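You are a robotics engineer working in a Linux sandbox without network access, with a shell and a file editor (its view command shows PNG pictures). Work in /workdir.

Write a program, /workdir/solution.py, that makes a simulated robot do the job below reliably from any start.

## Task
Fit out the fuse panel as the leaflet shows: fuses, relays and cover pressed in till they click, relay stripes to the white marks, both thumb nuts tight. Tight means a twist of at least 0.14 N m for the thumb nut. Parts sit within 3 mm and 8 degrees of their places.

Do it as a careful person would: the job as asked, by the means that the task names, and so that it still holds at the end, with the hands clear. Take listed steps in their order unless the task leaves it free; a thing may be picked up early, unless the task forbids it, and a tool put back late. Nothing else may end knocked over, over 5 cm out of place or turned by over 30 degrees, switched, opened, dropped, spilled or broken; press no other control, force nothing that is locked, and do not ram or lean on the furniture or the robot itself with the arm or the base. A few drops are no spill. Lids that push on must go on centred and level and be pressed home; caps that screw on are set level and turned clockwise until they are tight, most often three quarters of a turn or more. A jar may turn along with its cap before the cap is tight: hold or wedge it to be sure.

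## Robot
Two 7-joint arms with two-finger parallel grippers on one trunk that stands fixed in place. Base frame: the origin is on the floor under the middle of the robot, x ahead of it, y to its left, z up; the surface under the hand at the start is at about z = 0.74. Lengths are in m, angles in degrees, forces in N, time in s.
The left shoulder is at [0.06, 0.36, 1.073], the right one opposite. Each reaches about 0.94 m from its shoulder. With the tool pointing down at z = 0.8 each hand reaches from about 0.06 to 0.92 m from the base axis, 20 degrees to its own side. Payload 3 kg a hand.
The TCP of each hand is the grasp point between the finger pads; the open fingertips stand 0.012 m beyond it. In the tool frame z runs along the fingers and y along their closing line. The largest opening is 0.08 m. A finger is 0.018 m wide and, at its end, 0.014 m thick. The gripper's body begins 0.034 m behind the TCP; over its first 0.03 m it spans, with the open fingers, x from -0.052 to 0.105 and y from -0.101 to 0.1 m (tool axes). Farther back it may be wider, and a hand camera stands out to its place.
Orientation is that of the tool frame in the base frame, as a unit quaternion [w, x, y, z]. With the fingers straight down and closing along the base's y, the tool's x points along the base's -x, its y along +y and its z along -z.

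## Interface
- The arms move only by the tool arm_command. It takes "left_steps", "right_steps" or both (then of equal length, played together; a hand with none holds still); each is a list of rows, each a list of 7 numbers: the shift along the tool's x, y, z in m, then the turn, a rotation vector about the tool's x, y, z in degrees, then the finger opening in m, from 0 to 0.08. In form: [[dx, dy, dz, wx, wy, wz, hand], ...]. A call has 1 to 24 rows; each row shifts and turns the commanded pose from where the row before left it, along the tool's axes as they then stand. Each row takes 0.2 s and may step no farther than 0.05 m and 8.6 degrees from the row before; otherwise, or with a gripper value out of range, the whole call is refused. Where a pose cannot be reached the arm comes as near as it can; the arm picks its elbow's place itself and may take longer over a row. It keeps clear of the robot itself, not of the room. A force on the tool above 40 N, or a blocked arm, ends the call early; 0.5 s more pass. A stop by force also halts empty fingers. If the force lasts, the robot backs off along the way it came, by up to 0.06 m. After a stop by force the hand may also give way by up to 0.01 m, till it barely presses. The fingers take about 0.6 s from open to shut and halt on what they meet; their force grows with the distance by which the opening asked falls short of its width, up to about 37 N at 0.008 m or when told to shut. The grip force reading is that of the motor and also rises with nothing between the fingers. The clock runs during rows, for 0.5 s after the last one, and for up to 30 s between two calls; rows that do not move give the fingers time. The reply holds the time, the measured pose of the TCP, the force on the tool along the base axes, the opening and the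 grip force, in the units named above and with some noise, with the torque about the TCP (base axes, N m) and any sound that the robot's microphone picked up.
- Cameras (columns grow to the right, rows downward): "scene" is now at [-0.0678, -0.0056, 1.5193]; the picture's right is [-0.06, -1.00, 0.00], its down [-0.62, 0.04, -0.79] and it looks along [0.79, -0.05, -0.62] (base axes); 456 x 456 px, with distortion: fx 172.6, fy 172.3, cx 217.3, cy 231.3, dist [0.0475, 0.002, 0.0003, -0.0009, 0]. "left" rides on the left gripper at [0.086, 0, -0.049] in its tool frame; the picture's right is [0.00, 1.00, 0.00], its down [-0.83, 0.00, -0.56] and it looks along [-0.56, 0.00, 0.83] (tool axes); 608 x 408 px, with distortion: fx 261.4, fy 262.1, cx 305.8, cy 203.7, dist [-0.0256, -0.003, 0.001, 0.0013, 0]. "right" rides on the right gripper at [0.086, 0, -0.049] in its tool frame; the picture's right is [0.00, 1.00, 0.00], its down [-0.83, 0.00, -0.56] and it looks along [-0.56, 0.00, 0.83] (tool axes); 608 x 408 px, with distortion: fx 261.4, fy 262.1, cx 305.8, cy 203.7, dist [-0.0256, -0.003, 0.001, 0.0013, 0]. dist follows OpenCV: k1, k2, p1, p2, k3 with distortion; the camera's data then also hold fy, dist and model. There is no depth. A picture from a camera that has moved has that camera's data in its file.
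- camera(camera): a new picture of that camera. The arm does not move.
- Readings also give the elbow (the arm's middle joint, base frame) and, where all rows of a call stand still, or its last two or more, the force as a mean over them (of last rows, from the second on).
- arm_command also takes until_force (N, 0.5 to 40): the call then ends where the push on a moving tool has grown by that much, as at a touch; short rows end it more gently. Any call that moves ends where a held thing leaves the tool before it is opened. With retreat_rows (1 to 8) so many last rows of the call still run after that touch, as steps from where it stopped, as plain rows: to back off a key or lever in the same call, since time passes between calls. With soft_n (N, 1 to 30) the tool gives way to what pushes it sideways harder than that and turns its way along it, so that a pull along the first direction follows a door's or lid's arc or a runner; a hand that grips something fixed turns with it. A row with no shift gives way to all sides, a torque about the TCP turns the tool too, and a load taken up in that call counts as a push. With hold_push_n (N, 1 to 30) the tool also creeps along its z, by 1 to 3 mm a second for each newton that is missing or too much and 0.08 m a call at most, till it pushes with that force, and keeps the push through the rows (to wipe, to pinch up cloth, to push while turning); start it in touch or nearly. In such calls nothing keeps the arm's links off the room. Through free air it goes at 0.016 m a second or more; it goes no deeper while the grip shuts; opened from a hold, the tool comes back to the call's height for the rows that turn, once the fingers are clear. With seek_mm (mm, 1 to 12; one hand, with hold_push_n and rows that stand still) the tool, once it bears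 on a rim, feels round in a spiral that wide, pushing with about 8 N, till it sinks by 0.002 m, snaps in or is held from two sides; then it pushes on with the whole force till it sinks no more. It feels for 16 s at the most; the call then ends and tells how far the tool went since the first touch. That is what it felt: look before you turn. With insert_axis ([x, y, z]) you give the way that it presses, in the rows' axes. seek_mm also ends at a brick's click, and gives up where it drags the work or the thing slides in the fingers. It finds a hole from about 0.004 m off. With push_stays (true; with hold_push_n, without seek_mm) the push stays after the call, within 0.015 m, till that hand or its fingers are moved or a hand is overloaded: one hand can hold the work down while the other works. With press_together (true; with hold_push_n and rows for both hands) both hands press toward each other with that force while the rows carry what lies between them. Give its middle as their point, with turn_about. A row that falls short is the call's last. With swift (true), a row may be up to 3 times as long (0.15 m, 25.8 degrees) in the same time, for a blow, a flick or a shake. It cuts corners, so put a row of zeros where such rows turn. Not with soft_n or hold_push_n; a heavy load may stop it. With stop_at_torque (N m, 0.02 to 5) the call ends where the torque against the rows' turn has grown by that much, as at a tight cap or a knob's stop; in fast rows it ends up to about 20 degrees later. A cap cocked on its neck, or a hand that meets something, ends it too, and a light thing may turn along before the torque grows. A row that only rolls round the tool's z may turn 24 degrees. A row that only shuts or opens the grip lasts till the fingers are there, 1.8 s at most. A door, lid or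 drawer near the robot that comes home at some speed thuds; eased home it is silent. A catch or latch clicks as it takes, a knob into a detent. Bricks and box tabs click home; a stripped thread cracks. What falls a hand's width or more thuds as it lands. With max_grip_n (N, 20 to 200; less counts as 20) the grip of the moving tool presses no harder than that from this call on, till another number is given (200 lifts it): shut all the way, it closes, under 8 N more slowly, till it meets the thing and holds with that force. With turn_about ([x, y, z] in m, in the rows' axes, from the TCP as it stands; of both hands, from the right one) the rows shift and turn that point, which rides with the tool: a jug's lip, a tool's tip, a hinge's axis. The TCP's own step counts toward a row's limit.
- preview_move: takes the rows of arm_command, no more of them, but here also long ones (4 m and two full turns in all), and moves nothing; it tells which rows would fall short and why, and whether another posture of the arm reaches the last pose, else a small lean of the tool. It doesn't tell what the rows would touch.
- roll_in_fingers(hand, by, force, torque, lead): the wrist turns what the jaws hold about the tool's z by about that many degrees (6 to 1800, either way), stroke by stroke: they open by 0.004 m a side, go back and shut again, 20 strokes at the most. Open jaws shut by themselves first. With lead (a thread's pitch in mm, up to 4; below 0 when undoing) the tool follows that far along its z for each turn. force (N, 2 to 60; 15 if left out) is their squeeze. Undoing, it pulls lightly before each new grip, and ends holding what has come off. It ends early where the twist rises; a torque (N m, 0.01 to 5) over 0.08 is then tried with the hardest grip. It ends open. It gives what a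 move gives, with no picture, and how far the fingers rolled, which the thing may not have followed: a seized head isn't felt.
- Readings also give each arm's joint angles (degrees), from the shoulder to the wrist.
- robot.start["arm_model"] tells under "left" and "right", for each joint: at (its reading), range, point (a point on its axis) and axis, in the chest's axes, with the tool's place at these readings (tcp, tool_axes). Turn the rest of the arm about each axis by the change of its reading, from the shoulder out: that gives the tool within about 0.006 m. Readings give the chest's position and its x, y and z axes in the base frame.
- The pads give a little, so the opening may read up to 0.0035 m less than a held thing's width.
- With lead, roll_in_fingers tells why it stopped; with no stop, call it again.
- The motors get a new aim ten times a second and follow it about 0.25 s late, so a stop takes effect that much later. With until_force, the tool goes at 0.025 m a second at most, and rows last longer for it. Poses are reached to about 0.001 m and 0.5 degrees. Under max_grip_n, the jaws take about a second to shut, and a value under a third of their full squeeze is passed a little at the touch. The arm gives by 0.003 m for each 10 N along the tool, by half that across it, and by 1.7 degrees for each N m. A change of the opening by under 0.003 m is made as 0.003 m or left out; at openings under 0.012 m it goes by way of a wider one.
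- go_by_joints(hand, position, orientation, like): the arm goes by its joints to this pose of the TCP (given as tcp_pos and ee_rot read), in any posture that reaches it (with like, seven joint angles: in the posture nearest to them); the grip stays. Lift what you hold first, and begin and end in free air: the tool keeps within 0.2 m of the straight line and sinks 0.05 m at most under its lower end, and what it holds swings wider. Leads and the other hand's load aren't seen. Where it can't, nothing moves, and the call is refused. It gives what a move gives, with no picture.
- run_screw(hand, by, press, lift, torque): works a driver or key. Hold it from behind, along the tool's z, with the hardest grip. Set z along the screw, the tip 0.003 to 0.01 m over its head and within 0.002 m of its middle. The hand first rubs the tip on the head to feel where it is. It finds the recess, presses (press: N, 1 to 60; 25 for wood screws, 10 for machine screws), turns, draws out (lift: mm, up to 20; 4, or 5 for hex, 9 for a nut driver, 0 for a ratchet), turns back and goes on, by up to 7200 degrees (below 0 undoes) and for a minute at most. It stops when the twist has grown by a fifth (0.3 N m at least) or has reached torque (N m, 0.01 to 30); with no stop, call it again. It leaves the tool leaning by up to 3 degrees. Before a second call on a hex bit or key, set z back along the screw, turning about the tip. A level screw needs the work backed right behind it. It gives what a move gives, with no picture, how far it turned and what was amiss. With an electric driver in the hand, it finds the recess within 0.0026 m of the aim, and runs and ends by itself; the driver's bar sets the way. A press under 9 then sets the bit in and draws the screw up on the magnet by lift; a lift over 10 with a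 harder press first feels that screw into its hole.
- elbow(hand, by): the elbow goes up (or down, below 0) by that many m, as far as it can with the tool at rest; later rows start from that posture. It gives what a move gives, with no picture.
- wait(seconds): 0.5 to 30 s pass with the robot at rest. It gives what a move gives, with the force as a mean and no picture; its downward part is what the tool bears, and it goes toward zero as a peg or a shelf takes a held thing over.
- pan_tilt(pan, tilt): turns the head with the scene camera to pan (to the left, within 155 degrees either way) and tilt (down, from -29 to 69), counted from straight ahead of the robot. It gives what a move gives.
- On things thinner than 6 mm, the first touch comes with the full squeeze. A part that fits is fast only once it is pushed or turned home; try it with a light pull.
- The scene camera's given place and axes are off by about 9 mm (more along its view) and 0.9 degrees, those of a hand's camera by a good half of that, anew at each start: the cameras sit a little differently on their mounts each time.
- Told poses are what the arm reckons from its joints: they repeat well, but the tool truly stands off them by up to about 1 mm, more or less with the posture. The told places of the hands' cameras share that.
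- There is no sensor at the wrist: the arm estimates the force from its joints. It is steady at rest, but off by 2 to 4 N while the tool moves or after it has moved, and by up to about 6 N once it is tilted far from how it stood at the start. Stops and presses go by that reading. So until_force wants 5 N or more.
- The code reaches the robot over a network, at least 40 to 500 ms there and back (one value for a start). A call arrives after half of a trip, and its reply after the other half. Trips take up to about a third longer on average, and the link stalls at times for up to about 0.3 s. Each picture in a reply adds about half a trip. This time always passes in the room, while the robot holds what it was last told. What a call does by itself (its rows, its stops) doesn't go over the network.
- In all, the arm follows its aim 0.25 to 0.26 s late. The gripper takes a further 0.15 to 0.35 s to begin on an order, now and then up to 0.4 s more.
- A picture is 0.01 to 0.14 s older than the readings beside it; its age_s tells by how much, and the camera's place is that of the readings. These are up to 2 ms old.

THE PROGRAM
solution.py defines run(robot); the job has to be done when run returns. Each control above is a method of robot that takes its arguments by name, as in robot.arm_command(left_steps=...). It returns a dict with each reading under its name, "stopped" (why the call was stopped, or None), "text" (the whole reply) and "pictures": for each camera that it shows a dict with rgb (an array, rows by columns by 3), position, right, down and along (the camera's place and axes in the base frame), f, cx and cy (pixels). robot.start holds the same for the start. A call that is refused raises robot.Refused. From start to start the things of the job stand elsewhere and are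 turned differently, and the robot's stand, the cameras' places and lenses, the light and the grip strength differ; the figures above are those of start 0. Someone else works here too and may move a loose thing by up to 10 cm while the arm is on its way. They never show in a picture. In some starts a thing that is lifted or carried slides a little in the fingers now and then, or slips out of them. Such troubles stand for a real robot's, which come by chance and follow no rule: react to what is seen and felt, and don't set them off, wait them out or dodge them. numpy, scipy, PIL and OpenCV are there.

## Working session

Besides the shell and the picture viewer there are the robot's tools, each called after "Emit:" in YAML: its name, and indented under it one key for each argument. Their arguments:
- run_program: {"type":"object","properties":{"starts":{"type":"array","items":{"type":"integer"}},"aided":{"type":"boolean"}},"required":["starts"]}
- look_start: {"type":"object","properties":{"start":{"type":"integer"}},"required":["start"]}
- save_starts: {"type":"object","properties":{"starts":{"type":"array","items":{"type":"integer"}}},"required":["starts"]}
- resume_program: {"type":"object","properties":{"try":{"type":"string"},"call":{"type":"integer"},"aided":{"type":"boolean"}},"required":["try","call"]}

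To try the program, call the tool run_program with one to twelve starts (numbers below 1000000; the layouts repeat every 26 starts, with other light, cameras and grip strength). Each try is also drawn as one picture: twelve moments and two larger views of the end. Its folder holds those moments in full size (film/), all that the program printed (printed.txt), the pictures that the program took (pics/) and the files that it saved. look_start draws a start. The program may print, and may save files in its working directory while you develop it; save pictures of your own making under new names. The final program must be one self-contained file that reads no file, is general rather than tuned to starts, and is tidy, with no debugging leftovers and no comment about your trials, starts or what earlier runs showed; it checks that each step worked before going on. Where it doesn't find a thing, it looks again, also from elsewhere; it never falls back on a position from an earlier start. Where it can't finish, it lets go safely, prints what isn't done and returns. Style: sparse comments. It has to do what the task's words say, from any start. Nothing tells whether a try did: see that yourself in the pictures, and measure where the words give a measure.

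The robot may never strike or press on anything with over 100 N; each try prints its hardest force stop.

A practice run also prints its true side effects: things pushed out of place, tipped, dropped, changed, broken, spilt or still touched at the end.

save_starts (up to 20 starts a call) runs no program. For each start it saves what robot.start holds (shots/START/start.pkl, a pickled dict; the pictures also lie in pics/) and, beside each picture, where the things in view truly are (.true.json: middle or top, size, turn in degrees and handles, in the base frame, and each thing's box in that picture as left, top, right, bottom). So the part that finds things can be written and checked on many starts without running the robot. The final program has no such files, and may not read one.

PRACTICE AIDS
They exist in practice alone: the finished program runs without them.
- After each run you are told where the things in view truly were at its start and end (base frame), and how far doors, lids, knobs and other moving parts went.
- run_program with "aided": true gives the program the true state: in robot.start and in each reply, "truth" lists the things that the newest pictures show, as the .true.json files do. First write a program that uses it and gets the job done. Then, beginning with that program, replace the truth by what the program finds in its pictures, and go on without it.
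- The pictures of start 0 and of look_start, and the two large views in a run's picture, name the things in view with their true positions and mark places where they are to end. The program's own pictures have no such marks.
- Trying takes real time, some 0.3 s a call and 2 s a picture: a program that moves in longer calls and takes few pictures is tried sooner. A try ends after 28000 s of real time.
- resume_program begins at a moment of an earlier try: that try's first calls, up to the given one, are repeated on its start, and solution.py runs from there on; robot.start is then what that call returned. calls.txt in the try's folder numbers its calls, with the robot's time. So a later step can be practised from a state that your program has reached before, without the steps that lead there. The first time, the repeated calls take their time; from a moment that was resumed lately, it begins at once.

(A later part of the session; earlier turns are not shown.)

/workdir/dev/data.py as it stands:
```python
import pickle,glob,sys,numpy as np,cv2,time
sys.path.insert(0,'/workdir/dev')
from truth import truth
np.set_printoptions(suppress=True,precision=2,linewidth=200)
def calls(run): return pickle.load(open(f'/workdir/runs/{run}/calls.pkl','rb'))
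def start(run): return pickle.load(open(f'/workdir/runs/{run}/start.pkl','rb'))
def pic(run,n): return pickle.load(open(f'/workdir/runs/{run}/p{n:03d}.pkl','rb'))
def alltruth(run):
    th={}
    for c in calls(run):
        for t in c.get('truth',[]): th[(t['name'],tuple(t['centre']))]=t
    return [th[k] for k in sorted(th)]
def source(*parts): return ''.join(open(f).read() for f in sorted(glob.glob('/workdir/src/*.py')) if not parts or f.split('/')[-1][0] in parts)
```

Emit:
run_program:
  starts: [17,2,5,8,11,14,20,23]
  aided: true

```text
start 17: the program ran to its end; ended at 1358 s after 667 calls; force stops 0; side effects: none; picture: runs/038_start17/film.png
truly, at the start (base frame, m): copper link middle [0.592, -0.203, 0.755], turned 1.0 degrees; green fuse middle [0.894, 0.304, 0.744], turned -157.0 degrees; yellow fuse middle [0.685, 0.229, 0.744], turned 118.0 degrees; orange fuse middle [0.452, 0.177, 0.744], turned -96.0 degrees; yellow fuse middle [0.616, 0.216, 0.745], turned 80.0 degrees; blue fuse middle [0.538, 0.073, 0.744], turned -103.0 degrees; green fuse middle [0.47, 0.073, 0.744], turned 123.0 degrees; red fuse middle [0.753, 0.196, 0.75], turned -44.0 degrees; yellow fuse middle [0.721, 0.481, 0.744], turned 77.0 degrees; black relay middle [0.543, -0.391, 0.753], turned -78.0 degrees; blue relay middle [0.459, -0.096, 0.753], turned -55.0 degrees; black relay middle [0.51, -0.255, 0.753], turned 130.0 degrees; brown relay middle [0.742, -0.146, 0.753], turned -5.0 degrees; thumb nut middle [0.695, -0.443, 0.746], turned -168.0 degrees; thumb nut middle [0.426, -0.227, 0.746], turned -122.0 degrees; fuse cover middle [0.76, 0.34, 0.76], turned -90.0 degrees
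truly, at the end (base frame, m): 
thun:R@63+83 thun:f@151+23 thun:R@179+23 thun:P@207+48 oraf:r@283+23 oraf:F@311+23 redf:R@413+77 redf:P@496+47 bror:R@571+23 bror:f@599+24 bror:P@629+23
Not done: black relay 1, blue relay 2, black relay 3, brown relay 4, green fuse 1, yellow fuse 2, orange fuse 3, yellow fuse 4, blue fuse 5, green fuse 6, red fuse 7, yellow fuse 8, main link, thumb nut 1, thumb nut 2, fuse cover
EV

start 2: the program ran to its end; ended at 1260 s after 671 calls; force stops 0; side effects: none; picture: runs/038_start2/film.png
truly, at the start (base frame, m): copper link middle [0.584, -0.275, 0.755], turned 2.0 degrees; green fuse middle [0.426, 0.223, 0.744], turned 34.0 degrees; yellow fuse middle [0.759, 0.058, 0.748], turned 68.0 degrees; orange fuse middle [0.755, 0.267, 0.744], turned -53.0 degrees; yellow fuse middle [0.832, 0.253, 0.744], turned -2.0 degrees; blue fuse middle [0.599, 0.161, 0.747], turned 99.0 degrees; green fuse middle [0.756, 0.113, 0.744], turned 97.0 degrees; red fuse middle [0.5, 0.102, 0.744], turned -155.0 degrees; yellow fuse middle [0.497, 0.19, 0.744], turned -51.0 degrees; black relay middle [0.51, -0.172, 0.753], turned -68.0 degrees; blue relay middle [0.676, -0.422, 0.753], turned -81.0 degrees; black relay middle [0.785, -0.049, 0.759], turned -8.0 degrees; brown relay middle [0.512, 0.015, 0.753], turned -5.0 degrees; thumb nut middle [0.436, -0.309, 0.746], turned 34.0 degrees; thumb nut middle [0.47, -0.062, 0.746], turned -56.0 degrees; fuse cover middle [0.932, 0.332, 0.76], turned 163.0 degrees
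truly, at the end (base frame, m): copper link middle [0.584, -0.275, 0.755], turned 2.0 degrees; green fuse middle [0.426, 0.223, 0.744], turned 34.0 degrees; yellow fuse middle [0.759, 0.058, 0.748], turned 68.0 degrees; orange fuse middle [0.421, -0.14, 0.744], turned 1.0 degrees; yellow fuse middle [0.832, 0.253, 0.744], turned -2.0 degrees; blue fuse middle [0.402, 0.12, 0.744], turned -1.0 degrees; green fuse middle [0.756, 0.113, 0.744], turned 97.0 degrees; red fuse middle [0.499, 0.099, 0.744], turned -155.0 degrees; yellow fuse middle [0.497, 0.19, 0.744], turned -51.0 degrees; black relay middle [0.455, -0.22, 0.753], turned -90.0 degrees; blue relay middle [0.676, -0.422, 0.753], turned -81.0 degrees; black relay middle [0.785, -0.049, 0.759], turned -8.0 degrees; brown relay middle [0.512, 0.015, 0.753], turned -5.0 degrees; thumb nut middle [0.438, 0.037, 0.746], turned -94.0 degrees; thumb nut middle [0.47, -0.062, 0.746], turned -56.0 degrees; fuse cover middle [0.932, 0.332, 0.76], turned 163.0 degrees
thun:R@63+43 thun:f@111+23 thun:R@139+23 thun:P@167+61 oraf:r@255+24 oraf:f@284+41 bluf:r@352+24 bluf:P@381+46 blar:R@455+59 blar:f@519+24 blar:P@548+108
Not done: black relay 1, blue relay 2, black relay 3, brown relay 4, green fuse 1, yellow fuse 2, orange fuse 3, yellow fuse 4, blue fuse 5, green fuse 6, red fuse 7, yellow fuse 8, main link, thumb nut 1, thumb nut 2, fuse cover
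EV

start 5: the program ran to its end; ended at 1108 s after 658 calls; force stops 2, the hardest at 40 N; side effects: none; picture: runs/038_start5/film.png
truly, at the start (base frame, m): copper link middle [0.544, -0.27, 0.755], turned 38.0 degrees; green fuse middle [0.783, 0.181, 0.744], turned -78.0 degrees; yellow fuse middle [0.832, 0.014, 0.744], turned -4.0 degrees; orange fuse middle [0.547, 0.305, 0.744], turned -131.0 degrees; yellow fuse middle [0.472, 0.188, 0.744], turned -124.0 degrees; blue fuse middle [0.762, 0.105, 0.75], turned 97.0 degrees; green fuse middle [0.492, 0.083, 0.744], turned 101.0 degrees; red fuse middle [0.693, 0.161, 0.745], turned 156.0 degrees; yellow fuse middle [0.557, 0.01, 0.744], turned -52.0 degrees; black relay middle [0.58, -0.481, 0.753], turned -130.0 degrees; blue relay middle [0.819, -0.097, 0.753], turned 25.0 degrees; black relay middle [0.652, -0.425, 0.753], turned -118.0 degrees; brown relay middle [0.487, -0.105, 0.753], turned -83.0 degrees; thumb nut middle [0.829, -0.143, 0.746], turned 88.0 degrees; thumb nut middle [0.848, -0.295, 0.746], turned 9.0 degrees; fuse cover middle [0.866, 0.364, 0.76], turned -140.0 degrees
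truly, at the end (base frame, m): copper link middle [0.545, -0.27, 0.755], turned 38.0 degrees; green fuse middle [0.783, 0.181, 0.744], turned -78.0 degrees; yellow fuse middle [0.832, 0.014, 0.744], turned -4.0 degrees; orange fuse middle [0.547, 0.305, 0.744], turned -131.0 degrees; yellow fuse middle [0.463, -0.02, 0.744], turned -179.0 degrees; blue fuse middle [0.762, 0.105, 0.75], turned 97.0 degrees; green fuse middle [0.491, 0.083, 0.744], turned 101.0 degrees; red fuse middle [0.443, 0.16, 0.744], turned 180.0 degrees; yellow fuse middle [0.557, 0.01, 0.744], turned -52.0 degrees; black relay middle [0.756, -0.04, 0.762], turned 73.0 degrees; blue relay middle [0.819, -0.097, 0.753], turned 25.0 degrees; black relay middle [0.652, -0.425, 0.753], turned -118.0 degrees; brown relay middle [0.487, -0.104, 0.753], turned 36.0 degrees; thumb nut middle [0.494, -0.091, 0.772], turned -29.0 degrees; thumb nut middle [0.848, -0.295, 0.746], turned 9.0 degrees; fuse cover middle [0.866, 0.364, 0.76], turned -140.0 degrees
thun:R@113+104 thun:f@222+103MISSING yelf:r@347+45 yelf:F@397+45 redf:r@492+23 redf:P@517+23 blar:R@567+23 blar:f@595+23 blar:P@624+23
Not done: black relay 1, blue relay 2, black relay 3, brown relay 4, green fuse 1, yellow fuse 2, orange fuse 3, yellow fuse 4, blue fuse 5, green fuse 6, red fuse 7, yellow fuse 8, main link, thumb nut 1, thumb nut 2, fuse cover
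EV

start 8: the program ran to its end; ended at 863 s after 497 calls; force stops 0; side effects: none; picture: runs/038_start8/film.png
truly, at the start (base frame, m): copper link middle [0.577, -0.283, 0.755], turned -29.0 degrees; green fuse middle [0.577, 0.402, 0.744], turned 116.0 degrees; yellow fuse middle [0.649, 0.111, 0.744], turned 61.0 degrees; orange fuse middle [0.503, -0.092, 0.744], turned 153.0 degrees; yellow fuse middle [0.778, 0.306, 0.744], turned 101.0 degrees; blue fuse middle [0.534, -0.033, 0.744], turned -66.0 degrees; green fuse middle [0.706, 0.352, 0.744], turned 180.0 degrees; red fuse middle [0.818, 0.11, 0.744], turned 74.0 degrees; yellow fuse middle [0.534, 0.106, 0.744], turned 144.0 degrees; black relay middle [0.494, -0.401, 0.753], turned -142.0 degrees; blue relay middle [0.506, -0.165, 0.753], turned -1.0 degrees; black relay middle [0.813, -0.242, 0.753], turned 153.0 degrees; brown relay middle [0.657, -0.544, 0.753], turned 107.0 degrees; thumb nut middle [0.75, -0.431, 0.746], turned -83.0 degrees; thumb nut middle [0.804, -0.193, 0.746], turned 67.0 degrees; fuse cover middle [0.87, 0.197, 0.76], turned -2.0 degrees
truly, at the end (base frame, m): 
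thun:R@63+23 thun:f@91+23 thun:R@119+23 thun:P@147+49 yelf:r@225+23 yelf:F@253+23 gref:r@304+23 gref:P@332+23 blar:R@401+23 blar:f@429+24 blar:P@459+22
Not done: black relay 1, blue relay 2, black relay 3, brown relay 4, green fuse 1, yellow fuse 2, orange fuse 3, yellow fuse 4, blue fuse 5, green fuse 6, red fuse 7, yellow fuse 8, main link, thumb nut 1, thumb nut 2, fuse cover
EV

start 11: the program ran to its end; ended at 974 s after 507 calls; force stops 0; side effects: none; picture: runs/038_start11/film.png
truly, at the start (base frame, m): copper link middle [0.483, -0.113, 0.755], turned -9.0 degrees; green fuse middle [0.538, 0.095, 0.744], turned 52.0 degrees; yellow fuse middle [0.728, 0.257, 0.744], turned 167.0 degrees; orange fuse middle [0.666, 0.209, 0.744], turned -78.0 degrees; yellow fuse middle [0.842, 0.23, 0.744], turned 176.0 degrees; blue fuse middle [0.423, 0.37, 0.744], turned 141.0 degrees; green fuse middle [0.505, 0.159, 0.744], turned -136.0 degrees; red fuse middle [0.532, 0.333, 0.744], turned -31.0 degrees; yellow fuse middle [0.823, 0.329, 0.744], turned -140.0 degrees; black relay middle [0.59, -0.17, 0.753], turned 68.0 degrees; blue relay middle [0.798, -0.352, 0.753], turned 108.0 degrees; black relay middle [0.576, -0.32, 0.753], turned -78.0 degrees; brown relay middle [0.789, -0.054, 0.753], turned -70.0 degrees; thumb nut middle [0.486, 0.043, 0.746], turned 161.0 degrees; thumb nut middle [0.771, -0.125, 0.746], turned 60.0 degrees; fuse cover middle [0.598, 0.502, 0.76], turned -177.0 degrees
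truly, at the end (base frame, m): copper link middle [0.484, -0.113, 0.755], turned -9.0 degrees; green fuse middle [0.538, 0.094, 0.744], turned 52.0 degrees; yellow fuse middle [0.443, 0.082, 0.744], turned -149.0 degrees; orange fuse middle [0.666, 0.209, 0.744], turned -78.0 degrees; yellow fuse middle [0.842, 0.23, 0.744], turned 176.0 degrees; blue fuse middle [0.423, 0.37, 0.744], turned 141.0 degrees; green fuse middle [0.506, 0.159, 0.744], turned -137.0 degrees; red fuse middle [0.462, -0.24, 0.744], turned 180.0 degrees; yellow fuse middle [0.823, 0.329, 0.744], turned -140.0 degrees; black relay middle [0.59, -0.17, 0.753], turned 68.0 degrees; blue relay middle [0.458, 0.24, 0.753], turned 89.0 degrees; black relay middle [0.576, -0.32, 0.753], turned -78.0 degrees; brown relay middle [0.396, -0.037, 0.753], turned 149.0 degrees; thumb nut middle [0.473, 0.008, 0.746], turned 167.0 degrees; thumb nut middle [0.771, -0.125, 0.746], turned 60.0 degrees; fuse cover middle [0.598, 0.502, 0.76], turned -177.0 degrees
thun:r@64+23 thun:F@92+23 thun:r@120+23 thun:P@148+23 yelf:r@200+23 yelf:F@228+23 redf:r@279+23 redf:P@307+73 blur:R@410+23 blur:f@438+23 blur:P@467+24
Not done: black relay 1, blue relay 2, black relay 3, brown relay 4, green fuse 1, yellow fuse 2, orange fuse 3, yellow fuse 4, blue fuse 5, green fuse 6, red fuse 7, yellow fuse 8, main link, thumb nut 1, thumb nut 2, fuse cover
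EV

start 14: the program ran to its end; ended at 1309 s after 704 calls; force stops 0; side effects: none; picture: runs/038_start14/film.png
truly, at the start (base frame, m): copper link middle [0.587, -0.322, 0.755], turned -16.0 degrees; green fuse middle [0.458, 0.167, 0.744], turned 164.0 degrees; yellow fuse middle [0.519, 0.335, 0.744], turned -61.0 degrees; orange fuse middle [0.482, 0.06, 0.744], turned 91.0 degrees; yellow fuse middle [0.55, 0.201, 0.744], turned 32.0 degrees; blue fuse middle [0.688, 0.12, 0.744], turned -100.0 degrees; green fuse middle [0.533, 0.091, 0.744], turned -167.0 degrees; red fuse middle [0.744, 0.33, 0.744], turned -130.0 degrees; yellow fuse middle [0.503, -0.07, 0.744], turned -9.0 degrees; black relay middle [0.765, -0.052, 0.757], turned 175.0 degrees; blue relay middle [0.805, -0.413, 0.753], turned -123.0 degrees; black relay middle [0.787, -0.266, 0.753], turned 51.0 degrees; brown relay middle [0.552, -0.042, 0.753], turned 92.0 degrees; thumb nut middle [0.586, -0.464, 0.746], turned 127.0 degrees; thumb nut middle [0.437, -0.276, 0.746], turned 165.0 degrees; fuse cover middle [0.852, 0.309, 0.76], turned -96.0 degrees
truly, at the end (base frame, m): copper link middle [0.587, -0.322, 0.755], turned -16.0 degrees; green fuse middle [0.458, 0.167, 0.744], turned 164.0 degrees; yellow fuse middle [0.519, 0.335, 0.744], turned -61.0 degrees; orange fuse middle [0.483, 0.061, 0.744], turned 91.0 degrees; yellow fuse middle [0.55, 0.201, 0.744], turned 32.0 degrees; blue fuse middle [0.402, 0.081, 0.744], turned -179.0 degrees; green fuse middle [0.541, 0.088, 0.744], turned -101.0 degrees; red fuse middle [0.744, 0.33, 0.744], turned -130.0 degrees; yellow fuse middle [0.462, -0.06, 0.744], turned 0.0 degrees; black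 relay middle [0.765, -0.052, 0.757], turned 175.0 degrees; blue relay middle [0.805, -0.413, 0.753], turned -123.0 degrees; black relay middle [0.787, -0.266, 0.753], turned 51.0 degrees; brown relay middle [0.462, 0.262, 0.753], turned -90.0 degrees; thumb nut middle [0.586, -0.464, 0.746], turned 127.0 degrees; thumb nut middle [0.452, -0.133, 0.746], turned 109.0 degrees; fuse cover middle [0.852, 0.309, 0.76], turned -96.0 degrees
thun:R@63+69 thun:F@137+86 thun:R@228+72 thun:P@305+65 yelf:R@400+51 yelf:F@456+23 bluf:r@507+23 bluf:P@535+45 bror:r@609+23 bror:F@637+23 bror:P@665+24
Not done: black relay 1, blue relay 2, black relay 3, brown relay 4, green fuse 1, yellow fuse 2, orange fuse 3, yellow fuse 4, blue fuse 5, green fuse 6, red fuse 7, yellow fuse 8, main link, thumb nut 1, thumb nut 2, fuse cover
EV

start 20: the program ran to its end; ended at 926 s after 584 calls; force stops 0; side effects: none; picture: runs/038_start20/film.png
truly, at the start (base frame, m): copper link middle [0.486, -0.25, 0.755], turned -30.0 degrees; green fuse middle [0.602, 0.384, 0.744], turned -41.0 degrees; yellow fuse middle [0.765, 0.012, 0.748], turned 102.0 degrees; orange fuse middle [0.552, 0.106, 0.744], turned 136.0 degrees; yellow fuse middle [0.511, -0.079, 0.744], turned -153.0 degrees; blue fuse middle [0.689, 0.374, 0.744], turned 158.0 degrees; green fuse middle [0.517, -0.018, 0.744], turned -16.0 degrees; red fuse middle [0.827, 0.121, 0.744], turned -114.0 degrees; yellow fuse middle [0.499, 0.045, 0.744], turned 2.0 degrees; black relay middle [0.481, -0.139, 0.753], turned -147.0 degrees; blue relay middle [0.573, -0.236, 0.753], turned -98.0 degrees; black relay middle [0.573, -0.293, 0.753], turned 96.0 degrees; brown relay middle [0.822, -0.275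, 0.753], turned -30.0 degrees; thumb nut middle [0.82, -0.149, 0.746], turned 52.0 degrees; thumb nut middle [0.74, -0.469, 0.746], turned 43.0 degrees; fuse cover middle [0.831, 0.298, 0.76], turned 60.0 degrees
truly, at the end (base frame, m): copper link middle [0.486, -0.25, 0.755], turned -30.0 degrees; green fuse middle [0.602, 0.384, 0.744], turned -41.0 degrees; yellow fuse middle [0.765, 0.013, 0.748], turned 104.0 degrees; orange fuse middle [0.442, 0.12, 0.744], turned -180.0 degrees; yellow fuse middle [0.511, -0.079, 0.744], turned -153.0 degrees; blue fuse middle [0.438, 0.176, 0.744], turned -143.0 degrees; green fuse middle [0.517, -0.018, 0.744], turned -16.0 degrees; red fuse middle [0.827, 0.121, 0.744], turned -114.0 degrees; yellow fuse middle [0.499, 0.045, 0.744], turned 2.0 degrees; black relay middle [0.481, -0.139, 0.753], turned -147.0 degrees; blue relay middle [0.516, 0.116, 0.753], turned -60.0 degrees; black relay middle [0.573, -0.293, 0.753], turned 96.0 degrees; brown relay middle [0.822, -0.275, 0.753], turned -30.0 degrees; thumb nut middle [0.44, -0.02, 0.746], turned -142.0 degrees; fuse cover middle [0.831, 0.298, 0.76], turned 60.0 degrees; link rest middle [0.486, -0.25, 0.747], turned -120.0 degrees
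thun:R@64+23 thun:F@92+102 thun:r@199+23 thun:P@228+22 oraf:r@284+23 oraf:F@312+47 bluf:r@387+23 bluf:P@415+47 blur:R@489+23 blur:F@517+23 blur:P@545+23
Not done: black relay 1, blue relay 2, black relay 3, brown relay 4, green fuse 1, yellow fuse 2, orange fuse 3, yellow fuse 4, blue fuse 5, green fuse 6, red fuse 7, yellow fuse 8, main link, thumb nut 1, thumb nut 2, fuse cover
EV

start 23: the program ran to its end; ended at 1051 s after 546 calls; force stops 0; side effects: none; picture: runs/038_start23/film.png
truly, at the start (base frame, m): copper link middle [0.444, -0.146, 0.755], turned 15.0 degrees; green fuse middle [0.511, 0.095, 0.744], turned -10.0 degrees; yellow fuse middle [0.436, 0.37, 0.744], turned -134.0 degrees; orange fuse middle [0.623, 0.213, 0.745], turned 80.0 degrees; yellow fuse middle [0.791, 0.232, 0.744], turned -180.0 degrees; blue fuse middle [0.545, 0.23, 0.744], turned 137.0 degrees; green fuse middle [0.515, 0.362, 0.744], turned 47.0 degrees; red fuse middle [0.842, 0.32, 0.744], turned -34.0 degrees; yellow fuse middle [0.799, 0.138, 0.748], turned 9.0 degrees; black relay middle [0.792, -0.281, 0.753], turned 174.0 degrees; blue relay middle [0.764, -0.084, 0.753], turned 5.0 degrees; black relay middle [0.791, -0.185, 0.753], turned -105.0 degrees; brown relay middle [0.759, 0.064, 0.757], turned -161.0 degrees; thumb nut middle [0.668, -0.372, 0.746], turned 105.0 degrees; thumb nut middle [0.81, -0.015, 0.746], turned 171.0 degrees; fuse cover middle [0.759, 0.359, 0.76], turned -89.0 degrees
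truly, at the end (base frame, m): copper link middle [0.444, -0.146, 0.755], turned 15.0 degrees; green fuse middle [0.503, 0.081, 0.744], turned 0.0 degrees; yellow fuse middle [0.423, 0.08, 0.744], turned 0.0 degrees; orange fuse middle [0.623, 0.213, 0.745], turned 80.0 degrees; yellow fuse middle [0.791, 0.232, 0.744], turned -180.0 degrees; blue fuse middle [0.545, 0.23, 0.744], turned 137.0 degrees; green fuse middle [0.515, 0.362, 0.744], turned 47.0 degrees; yellow fuse middle [0.799, 0.138, 0.748], turned 9.0 degrees; black relay middle [0.792, -0.281, 0.753], turned 174.0 degrees; blue relay middle [0.764, -0.089, 0.753], turned 12.0 degrees; black relay middle [0.791, -0.185, 0.753], turned -105.0 degrees; brown relay middle [0.496, -0.058, 0.753], turned 54.0 degrees; thumb nut middle [0.459, 0.002, 0.746], turned 144.0 degrees; thumb nut middle [0.81, -0.015, 0.746], turned 171.0 degrees; fuse cover middle [0.759, 0.359, 0.76], turned -89.0 degrees; fuse holder middle [0.645, 0.335, 0.749], turned -90.0 degrees
thun:R@63+23 thun:f@91+41 thun:R@137+43 thun:P@185+26 yelf:r@239+24 yelf:f@268+23 gref:r@318+23 gref:P@346+74 bror:R@450+23 bror:f@478+23 bror:P@507+23
Not done: black relay 1, blue relay 2, black relay 3, brown relay 4, green fuse 1, yellow fuse 2, orange fuse 3, yellow fuse 4, blue fuse 5, green fuse 6, red fuse 7, yellow fuse 8, main link, thumb nut 1, thumb nut 2, fuse cover
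EV
```

```bash
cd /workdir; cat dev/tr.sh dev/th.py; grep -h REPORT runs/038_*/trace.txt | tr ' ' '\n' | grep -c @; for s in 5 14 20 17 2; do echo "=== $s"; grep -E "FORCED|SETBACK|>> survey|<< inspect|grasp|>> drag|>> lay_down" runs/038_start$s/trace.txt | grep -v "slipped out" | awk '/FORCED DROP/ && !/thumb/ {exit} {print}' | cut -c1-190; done
```

```text
# tr.sh run from to [width]
awk -v a=$2 -v b=$3 '{n=substr($1,2)+0} /^\[/ && n>=a && n<=b' /workdir/runs/$1/trace.txt | sed -E 's/ q \[[^]]*\]//; s/like \[[^]]*\]//; s/arm_co/ac/; s/Mz [-0-9.]+ //; s/ t [0-9.]+//; s/(0\.0[0-9]{3})[0-9]+/\1/; s/until_force/uf/; s/ +/ /g' | cut -c1-${4:-170}
"""th.py run name x y from to: truth history of the thing with that name nearest (x,y)"""
from data import *
run,name=sys.argv[1:3]; x,y,a,b=map(float,sys.argv[3:7]); last=None
for i,c in enumerate(calls(run)):
    ts=[t for t in c.get('truth',[]) if t['name']==name and np.hypot(t['centre'][0]-x,t['centre'][1]-y)<.09]
    if a<=i<=b and ts:
        t=min(ts,key=lambda t:np.hypot(t['centre'][0]-x,t['centre'][1]-y)); k=(t['centre'],t.get('tilt'),t.get('turn',t.get('turn_deg')))
        if k!=last: print(i+1,k); last=k
86
=== 5
[0] >> survey 
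[48] << inspect  = <thumb nut m1.48 [830.7, -142.5, 748.6] z[0.0, 0.0, -1.0] x[-0.94, 0.33, -0.0] w0.0>
[48]    grasp G(s2.5 right T([830.7, -146.1, 758.1] yaw-18 tilt7) open34 <thumb nut m0.00 [1.4, 2.2, 9.8] z[0.02, -0.13, 0.99] x[1.0, 0.02, -0.02] w20.4>)
[73] << inspect  = <thumb nut m1.49 [831.5, -141.3, 748.6] z[0.0, 0.0, -1.0] x[0.95, -0.3, 0.0] w0.0>
[73]    grasp G(s1.8 right T([828.3, -143.3, 759.5] yaw142 tilt26) open34 <thumb nut m0.00 [-3.3, -2.4, 10.7] z[-0.42, 0.1, 0.9] x[0.85, -0.3, 0.43] w20.4>)
[84] >> lay_down right
[97] << inspect  = <thumb nut m1.47 [459.4, -0.8, 748.5] z[-0.0, 0.0, -1.0] x[-0.73, -0.68, -0.0] w0.0>
[97]    grasp G(s3.4 right T([459.4, -0.8, 755.0] yaw103 tilt0) open34 <thumb nut m0.00 [-0.0, 0.0, 6.5] z[-0.0, 0.0, 1.0] x[0.5, 0.87, 0.0] w20.4>)
[109] !! FORCED DROP thumb nut R [ 0.69  -0.234  0.809]
[126] << inspect  = <thumb nut m1.09 [691.0, -233.2, 752.2] z[0.03, 0.15, -0.99] x[-0.84, -0.53, -0.11] w0.0>
[126]    grasp G(s0.4 right T([690.9, -233.2, 755.3] yaw-7 tilt1) open34 <thumb nut m0.00 [-0.1, 0.0, 3.1] z[-0.0, 0.0, 1.0] x[0.77, -0.64, 0.0] w20.4>)
[126] >> drag <thumb nut m1.09 [691.0, -233.2, 752.2] z[0.03, 0.15, -0.99] x[-0.84, -0.53, -0.11] w0.0> [-32.5, 56.29, 0.0] right T([701.6, -237.9, 773.6] yaw45 tilt21)
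[140] >> survey 
[207] << inspect  = <thumb nut m1.04 [683.6, -217.9, 752.2] z[0.11, 0.02, -0.99] x[0.93, 0.36, 0.11] w0.0>
[207]    grasp G(s1.9 right T([682.7, -218.0, 759.3] yaw21 tilt6) open34 <thumb nut m0.00 [-0.1, 0.0, 7.1] z[0.0, 0.0, 1.0] x[-1.0, 0.0, -0.0] w20.4>)
[218] !! FORCED DROP thumb nut f [ 0.5   -0.1    0.819]
[229] >> survey 
[283] >> survey 
[332] << inspect  = <yellow fuse m1.42 [476.0, 192.6, 744.1] z[-0.55, -0.83, -0.0] x[0.0, 0.0, -1.0] w0.0>
[332]    grasp G(s3.0 left T([471.3, 185.5, 753.8] yaw56 tilt0) open42 <yellow fuse m0.00 [-8.5, 0.0, 9.7] z[1.0, 0.0, -0.0] x[0.0, -0.0, 1.0] w28.0>)
=== 14
[0] >> survey 
[48] << inspect  = <thumb nut m1.53 [436.9, -276.0, 748.5] z[-0.0, -0.0, -1.0] x[-0.52, 0.85, 0.0] w0.0>
[48]    grasp G(s3.4 right T([436.9, -276.0, 755.0] yaw61 tilt0) open34 <thumb nut m0.00 [0.0, 0.0, 6.5] z[0.0, 0.0, 1.0] x[-0.5, 0.87, 0.0] w20.4>)
[59] !! FORCED DROP thumb nut R [ 0.708 -0.294  0.81 ]
[76] << inspect  = <thumb nut m0.65 [686.6, -298.0, 755.1] z[0.7, -0.15, 0.69] x[0.67, 0.45, -0.59] w0.0>
[76]    grasp G(s-0.5 right T([688.7, -295.3, 762.8] yaw-14 tilt8) open34 <thumb nut m0.00 [2.4, -2.9, 7.5] z[-0.81, 0.0, -0.59] x[-0.46, 0.62, 0.64] w20.4>)
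[86] >> lay_down right
[99] << inspect  = <thumb nut m0.98 [445.6, -27.8, 750.2] z[-0.89, 0.45, 0.0] x[-0.0, 0.0, -1.0] w0.0>
[99]    grasp G(s1.6 right T([446.2, -28.5, 754.8] yaw153 tilt7) open34 <thumb nut m0.00 [-0.3, -0.4, 4.8] z[-0.99, -0.01, 0.12] x[0.12, -0.01, 0.99] w20.4>)
[109] >> lay_down right
[121] << inspect  = <thumb nut m1.21 [423.9, -2.3, 750.5] z[-0.65, 0.37, -0.66] x[0.55, -0.36, -0.75] w0.0>
[121]    grasp G(s1.0 left T([429.0, -2.5, 756.7] yaw-3 tilt39) open34 <thumb nut m0.00 [0.0, 0.0, 8.0] z[0.06, 0.01, 1.0] x[-0.77, -0.63, 0.05] w20.4>)
[133] !! FORCED DROP thumb nut F [0.637 0.211 0.816]
[150] << inspect  = <thumb nut m0.89 [645.4, 254.6, 753.8] z[-0.16, -0.79, -0.59] x[0.47, 0.46, -0.75] w0.0>
[150]    grasp G(s-1.3 left T([646.1, 253.6, 769.3] yaw-100 tilt0) open34 <thumb nut m0.00 [1.0, -0.9, 15.4] z[-0.81, -0.02, 0.59] x[0.54, 0.38, 0.75] w20.4>)
[150] >> drag <thumb nut m0.89 [645.4, 254.6, 753.8] z[-0.16, -0.79, -0.59] x[0.47, 0.46, -0.75] w0.0> [0.0, 75.0, 0.0] left T([651.1, 249.9, 776.7] yaw-90 tilt15)
[170] << inspect  = <thumb nut m0.75 [651.0, 276.6, 752.1] z[0.49, 0.53, -0.69] x[-0.28, -0.66, -0.7] w0.0>
[170]    grasp G(s-0.4 left T([646.5, 276.3, 758.8] yaw3 tilt1) open34 <thumb nut m0.00 [-4.5, -0.0, 6.7] z[-0.51, 0.49, 0.71] x[0.32, -0.65, 0.69] w20.4>)
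[170] >> drag <thumb nut m0.75 [651.0, 276.6, 752.1] z[0.49, 0.53, -0.69] x[-0.28, -0.66, -0.7] w0.0> [0.0, 75.0, 0.0] left T([643.4, 283.3, 774.4] yaw-90 tilt15)
[190] << inspect  = <thumb nut m1.00 [648.2, 326.1, 750.0] z[0.07, 1.0, -0.0] x[0.0, -0.0, -1.0] w0.0>
[190]    grasp G(s1.5 left T([648.7, 329.5, 757.2] yaw87 tilt10) open34 <thumb nut m0.00 [4.6, 0.3, 6.5] z[-0.98, -0.01, 0.18] x[0.18, -0.01, 0.98] w20.4>)
[200] >> lay_down left
[213] << inspect  = <thumb nut m1.34 [441.8, -17.5, 748.4] z[-0.0, 0.0, -1.0] x[0.63, 0.78, -0.0] w0.0>
[213]    grasp G(s3.4 right T([441.8, -17.5, 754.9] yaw91 tilt0) open34 <thumb nut m0.00 [-0.0, 0.0, 6.5] z[0.0, -0.0, 1.0] x[-0.77, -0.64, 0.0] w20.4>)
[224] !! FORCED DROP thumb nut R [ 0.71  -0.305  0.823]
[241] << inspect  = <thumb nut m0.73 [700.2, -350.3, 751.4] z[-0.75, -0.06, 0.66] x[-0.67, 0.04, -0.74] w0.0>
[241]    grasp G(s-0.6 right T([696.2, -349.9, 761.6] yaw-178 tilt5) open34 <thumb nut m0.00 [4.8, 0.9, 9.8] z[-0.8, 0.01, -0.6] x[-0.6, -0.03, 0.8] w20.4>)
[251] >> lay_down right
[268] << inspect  = <thumb nut m1.27 [378.7, 53.3, 750.1] z[0.77, 0.64, -0.0] x[-0.0, -0.0, -1.0] w0.0>
[268]    grasp G(s1.7 right T([376.4, 52.6, 756.1] yaw39 tilt20) open34 <thumb nut m0.00 [-0.1, -0.9, 6.4] z[-0.94, 0.01, 0.34] x[0.34, 0.0, 0.94] w20.4>)
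[278] >> lay_down right
[290] << inspect  = <thumb nut m1.36 [457.8, -138.7, 748.4] z[-0.0, 0.0, -1.0] x[1.0, 0.08, -0.0] w0.0>
[290]    grasp G(s3.5 right T([457.8, -138.7, 754.9] yaw84 tilt0) open34 <thumb nut m0.00 [-0.0, 0.0, 6.5] z[0.0, 0.0, 1.0] x[-0.17, -0.98, 0.0] w20.4>)
[301] !! FORCED DROP thumb nut P [0.757 0.024 0.807]
[318] << inspect  = <thumb nut m1.09 [754.7, 17.4, 750.8] z[0.06, 0.27, -0.96] x[0.36, 0.89, 0.28] w0.0>
[318]    grasp G(s-1.2 left T([754.6, 17.4, 761.9] yaw-12 tilt0) open34 <thumb nut m0.00 [0.0, 0.0, 11.2] z[-0.0, 0.0, 1.0] x[-0.17, 0.98, -0.0] w20.4>)
[318] >> drag <thumb nut m1.09 [754.7, 17.4, 750.8] z[0.06, 0.27, -0.96] x[0.36, 0.89, 0.28] w0.0> [3.88, 14.49, 0.0] left T([759.6, 7.2, 770.2] yaw-150 tilt15)
[332] << inspect  = <thumb nut m0.60 [757.0, 26.7, 744.5] z[-0.0, 0.0, 1.0] x[0.62, 0.79, -0.0] w0.0>
[332]    grasp G(s-6.1 left T([760.5, 30.7, 757.9] yaw-157 tilt9) open34 <thumb nut m0.00 [-6.5, 1.2, 12.8] z[0.13, 0.09, -0.99] x[0.87, -0.49, 0.07] w20.4>)
[332] >> drag <thumb nut m0.60 [757.0, 26.7, 744.5] z[-0.0, 0.0, 1.0] x[0.62, 0.79, -0.0] w0.0> [3.88, 14.49, 0.0] left T([757.0, 26.7, 760.9] yaw-0 tilt0)
[346] << inspect  = <thumb nut m0.96 [760.0, 35.0, 744.4] z[-0.0, 0.0, 1.0] x[0.41, 0.91, -0.0] w0.0>
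[346]    grasp G(s-3.5 left T([760.0, 35.0, 753.7] yaw-15 tilt0) open26 <thumb nut m0.00 [0.0, 0.0, 9.3] z[-0.0, 0.0, -1.0] x[-0.17, 0.98, 0.0] w20.4>)
[346] >> drag <thumb nut m0.96 [760.0, 35.0, 744.4] z[-0.0, 0.0, 1.0] x[0.41, 0.91, -0.0] w0.0> [0.0, 15.0, 0.0] left T([760.0, 35.0, 760.9] yaw-15 tilt0)
[360] << inspect  = <thumb nut m1.19 [760.4, 46.1, 744.5] z[-0.0, -0.0, 1.0] x[0.66, 0.75, 0.0] w0.0>
[360]    grasp G(s-2.3 left T([760.4, 46.1, 753.7] yaw9 tilt0) open34 <thumb nut m0.00 [0.0, 0.0, 9.2] z[0.0, -0.0, -1.0] x[-0.77, 0.64, -0.0] w20.4>)
[370] >> lay_down left
[384] << inspect  = <yellow fuse m1.38 [496.9, -70.0, 744.2] z[0.99, -0.16, -0.0] x[-0.0, 0.0, -1.0] w0.0>
[384]    grasp G(s3.0 right T([505.3, -71.3, 753.7] yaw171 tilt0) open42 <yellow fuse m0.00 [-8.5, 0.0, 9.5] z[1.0, 0.0, -0.0] x[0.0, -0.0, 1.0] w28.0>)
=== 20
[0] >> survey 
[48] << inspect  = <thumb nut m1.45 [739.2, -468.3, 748.1] z[0.0, -0.0, -1.0] x[0.64, 0.76, -0.0] w0.0>
[48]    grasp G(s3.5 right T([739.2, -468.3, 754.6] yaw30 tilt0) open34 <thumb nut m0.00 [0.0, 0.0, 6.5] z[0.0, 0.0, 1.0] x[-0.94, 0.34, 0.0] w20.4>)
[60] !! FORCED DROP thumb nut R [ 0.69  -0.324  0.813]
[77] << inspect  = <thumb nut m0.80 [690.5, -322.8, 752.7] z[0.04, 0.08, -1.0] x[0.14, 0.99, 0.08] w0.0>
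[77]    grasp G(s2.1 right T([690.2, -323.4, 759.4] yaw2 tilt5) open34 <thumb nut m0.00 [-0.1, 0.0, 6.7] z[-0.0, 0.0, 1.0] x[-0.17, 0.98, -0.0] w20.4>)
[88] !! FORCED DROP thumb nut F [0.619 0.196 0.822]
[98] >> survey 
[164] << inspect  = <thumb nut m0.65 [607.4, 167.3, 761.2] z[-0.06, -0.01, 1.0] x[-0.92, 0.38, -0.05] w0.0>
[164]    grasp G(s-3.0 left T([606.7, 167.4, 774.1] yaw-122 tilt3) open34 <thumb nut m0.00 [-0.2, 0.0, 12.9] z[-0.0, 0.0, -1.0] x[-0.17, -0.98, 0.0] w20.4>)
[164] >> drag <thumb nut m0.65 [607.4, 167.3, 761.2] z[-0.06, -0.01, 1.0] x[-0.92, 0.38, -0.05] w0.0> [-72.44, 19.41, 0.0] left T([607.1, 167.3, 777.7] yaw-60 tilt0)
[184] << inspect  = <thumb nut m1.41 [566.3, 167.4, 748.0] z[-0.0, -0.0, -1.0] x[0.94, -0.34, -0.0] w0.0>
[184]    grasp G(s3.5 left T([566.3, 167.4, 754.5] yaw-20 tilt0) open34 <thumb nut m0.00 [0.0, 0.0, 6.5] z[0.0, 0.0, 1.0] x[-1.0, -0.0, 0.0] w20.4>)
[195] !! FORCED DROP thumb nut r [0.5  0.1  0.82]
[212] << inspect  = <thumb nut m1.42 [500.1, 100.5, 748.0] z[0.0, 0.0, -1.0] x[0.11, 0.99, 0.0] w0.0>
[212]    grasp G(s3.5 left T([500.1, 100.5, 754.5] yaw-116 tilt0) open34 <thumb nut m0.00 [0.0, 0.0, 6.5] z[0.0, -0.0, 1.0] x[0.94, -0.34, -0.0] w20.4>)
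[224] !! FORCED DROP thumb nut P [ 0.752 -0.024  0.797]
[240] << inspect  = <thumb nut m1.42 [754.0, -76.1, 748.1] z[0.0, 0.0, -1.0] x[-0.52, -0.85, -0.0] w0.0>
[240]    grasp G(s3.4 right T([754.0, -76.1, 753.3] yaw-1 tilt0) open34 <thumb nut m0.00 [-0.0, 0.0, 5.1] z[-0.0, -0.0, 1.0] x[0.5, -0.87, 0.0] w20.4>)
[250] >> lay_down right
[269] << inspect  = <orange fuse m1.10 [521.8, 140.7, 743.7] z[-0.63, 0.78, -0.0] x[0.0, -0.0, -1.0] w0.0>
[269]    grasp G(s3.0 left T([516.4, 147.3, 753.3] yaw-51 tilt0) open42 <orange fuse m0.00 [-8.5, 0.0, 9.6] z[1.0, 0.0, -0.0] x[0.0, 0.0, 1.0] w28.0>)
=== 17
[0] >> survey 
[48] << inspect  = <thumb nut m1.51 [425.4, -225.7, 748.4] z[-0.0, -0.0, -1.0] x[-0.99, 0.17, 0.0] w0.0>
[48]    grasp G(s3.4 right T([425.4, -225.7, 754.9] yaw70 tilt0) open34 <thumb nut m0.00 [0.0, 0.0, 6.5] z[-0.0, -0.0, 1.0] x[0.17, 0.98, 0.0] w20.4>)
[59] !! FORCED DROP thumb nut R [ 0.714 -0.252  0.812]
[70] >> survey 
[136] << inspect  = <thumb nut m1.33 [713.3, -252.4, 765.8] z[0.05, 0.0, -1.0] x[-0.9, -0.42, -0.05] w0.0>
[136]    grasp G(s3.3 right T([713.0, -252.5, 772.5] yaw45 tilt3) open34 <thumb nut m0.00 [-0.0, 0.0, 6.7] z[-0.0, -0.0, 1.0] x[0.94, 0.34, -0.0] w20.4>)
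[147] !! FORCED DROP thumb nut f [ 0.5  -0.1   0.82]
[164] << inspect  = <thumb nut m1.41 [502.6, -98.5, 748.4] z[0.0, -0.0, -1.0] x[-0.76, -0.65, 0.0] w0.0>
[164]    grasp G(s3.5 right T([502.6, -98.5, 754.9] yaw41 tilt0) open34 <thumb nut m0.00 [0.0, 0.0, 6.5] z[-0.0, -0.0, 1.0] x[1.0, 0.0, 0.0] w20.4>)
[175] !! FORCED DROP thumb nut R [ 0.67  -0.183  0.822]
[192] << inspect  = <thumb nut m1.10 [670.0, -182.4, 766.0] z[0.01, 0.03, -1.0] x[0.35, -0.94, -0.03] w0.0>
[192]    grasp G(s3.3 right T([669.9, -182.6, 772.7] yaw70 tilt2) open34 <thumb nut m0.00 [-0.0, 0.0, 6.7] z[-0.0, -0.0, 1.0] x[0.77, -0.64, -0.0] w20.4>)
[203] !! FORCED DROP thumb nut P [0.749 0.    0.811]
[221] << inspect  = <thumb nut m1.04 [763.8, 26.1, 744.2] z[-0.0, 0.0, 1.0] x[0.94, 0.35, 0.0] w0.0>
[221]    grasp G(s-3.1 left T([758.0, 27.9, 754.8] yaw-10 tilt3) open34 <thumb nut m0.00 [-5.4, -0.5, 10.9] z[-0.05, -0.03, -1.0] x[-0.86, 0.5, 0.03] w20.4>)
[231] >> lay_down left
[245] << inspect  = <thumb nut m1.07 [511.8, -10.7, 744.4] z[-0.0, 0.0, 1.0] x[0.56, -0.83, 0.0] w0.0>
[245]    grasp G(s-2.2 right T([511.8, -10.7, 753.4] yaw84 tilt0) open34 <thumb nut m0.00 [-0.0, 0.0, 9.1] z[0.0, -0.0, -1.0] x[0.77, -0.64, 0.0] w20.4>)
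[255] >> lay_down right
[268] << inspect  = <orange fuse m1.24 [452.8, 183.1, 743.8] z[-0.09, -1.0, -0.0] x[0.0, 0.0, -1.0] w0.0>
[268]    grasp G(s2.9 left T([452.0, 174.6, 753.4] yaw85 tilt0) open42 <orange fuse m0.00 [-8.5, 0.0, 9.6] z[1.0, 0.0, -0.0] x[0.0, 0.0, 1.0] w28.0>)
=== 2
[0] >> survey 
[48] << inspect  = <thumb nut m1.62 [436.7, -308.7, 748.3] z[-0.0, 0.0, -1.0] x[-1.0, -0.1, 0.0] w0.0>
[48]    grasp G(s3.4 right T([436.7, -308.7, 754.8] yaw45 tilt0) open34 <thumb nut m0.00 [-0.0, 0.0, 6.5] z[-0.0, 0.0, 1.0] x[0.77, 0.64, 0.0] w20.4>)
[59] !! FORCED DROP thumb nut R [ 0.687 -0.293  0.822]
[76] << inspect  = <thumb nut m1.08 [701.9, -303.4, 754.2] z[-0.65, 0.59, 0.48] x[-0.52, 0.12, -0.85] w0.0>
[76]    grasp G(s-2.3 right T([701.9, -305.0, 769.2] yaw138 tilt5) open34 <thumb nut m0.00 [-0.9, 0.3, 15.1] z[-0.88, -0.05, -0.47] x[-0.46, 0.33, 0.82] w20.4>)
[76] >> drag <thumb nut m1.08 [701.9, -303.4, 754.2] z[-0.65, 0.59, 0.48] x[-0.52, 0.12, -0.85] w0.0> [16.82, -62.79, 0.0] right T([707.1, -304.7, 774.8] yaw45 tilt0)
[96] << inspect  = <thumb nut m0.46 [701.4, -306.7, 751.8] z[-0.03, -0.48, -0.88] x[0.6, -0.71, 0.37] w0.0>
[96]    grasp G(s0.7 right T([702.0, -306.6, 758.1] yaw8 tilt5) open34 <thumb nut m0.00 [0.1, 0.0, 6.3] z[0.01, -0.02, 1.0] x[-0.5, -0.87, -0.01] w20.4>)
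[107] !! FORCED DROP thumb nut f [ 0.5   -0.1    0.821]
[123] << inspect  = <thumb nut m1.44 [498.0, -101.6, 748.4] z[-0.0, -0.0, -1.0] x[0.22, 0.97, -0.0] w0.0>
[123]    grasp G(s3.5 right T([498.0, -101.6, 754.9] yaw77 tilt0) open34 <thumb nut m0.00 [0.0, 0.0, 6.5] z[0.0, 0.0, 1.0] x[-1.0, -0.0, 0.0] w20.4>)
[135] !! FORCED DROP thumb nut R [ 0.717 -0.245  0.809]
[152] << inspect  = <thumb nut m1.09 [718.3, -243.8, 764.3] z[0.1, 0.04, -0.99] x[0.18, -0.98, -0.03] w0.0>
[152]    grasp G(s3.1 right T([717.5, -244.1, 773.4] yaw40 tilt6) open34 <thumb nut m0.00 [0.1, 0.0, 9.1] z[-0.0, 0.0, 1.0] x[0.5, -0.87, 0.0] w20.4>)
[163] !! FORCED DROP thumb nut P [ 0.76  -0.031  0.817]
[181] << inspect  = <thumb nut m0.87 [753.8, -50.7, 750.0] z[-0.32, -0.95, -0.0] x[0.0, 0.0, -1.0] w0.0>
[181]    grasp G(s-1.8 right T([753.5, -51.2, 761.2] yaw175 tilt14) open27 <thumb nut m0.00 [-0.9, -2.9, 10.9] z[-0.23, 0.96, 0.18] x[-0.1, -0.21, 0.97] w13.0>)
[181] >> drag <thumb nut m0.87 [753.8, -50.7, 750.0] z[-0.32, -0.95, -0.0] x[0.0, 0.0, -1.0] w0.0> [0.0, 25.0, 0.0] right T([753.8, -50.7, 772.1] yaw-0 tilt0)
[195] << inspect  = <thumb nut m0.91 [754.1, -27.4, 750.0] z[-0.18, -0.98, -0.0] x[0.0, 0.0, -1.0] w0.0>
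[195]    grasp G(s-0.5 right T([756.7, -28.0, 755.8] yaw171 tilt4) open27 <thumb nut m0.00 [-3.0, -0.4, 5.6] z[-0.03, 1.0, 0.03] x[-0.06, -0.03, 1.0] w13.0>)
[205] >> lay_down right
[217] << inspect  = <thumb nut m0.68 [420.5, 26.1, 750.2] z[-0.76, 0.04, -0.65] x[0.64, -0.12, -0.76] w0.0>
[217]    grasp G(s0.9 right T([425.4, 28.0, 756.5] yaw22 tilt41) open34 <thumb nut m0.00 [-0.2, 0.0, 8.2] z[0.05, 0.01, 1.0] x[-0.77, -0.63, 0.05] w20.4>)
[228] >> lay_down right
[240] << inspect  = <orange fuse m1.29 [751.3, 271.9, 744.3] z[0.59, -0.8, 0.0] x[0.0, 0.0, -1.0] w0.0>
[240]    grasp G(s3.6 left T([751.3, 271.9, 753.6] yaw-53 tilt0) open43 <orange fuse m0.00 [0.0, 0.0, 9.3] z[-1.0, -0.0, 0.0] x[0.0, -0.0, 1.0] w28.0>)
```

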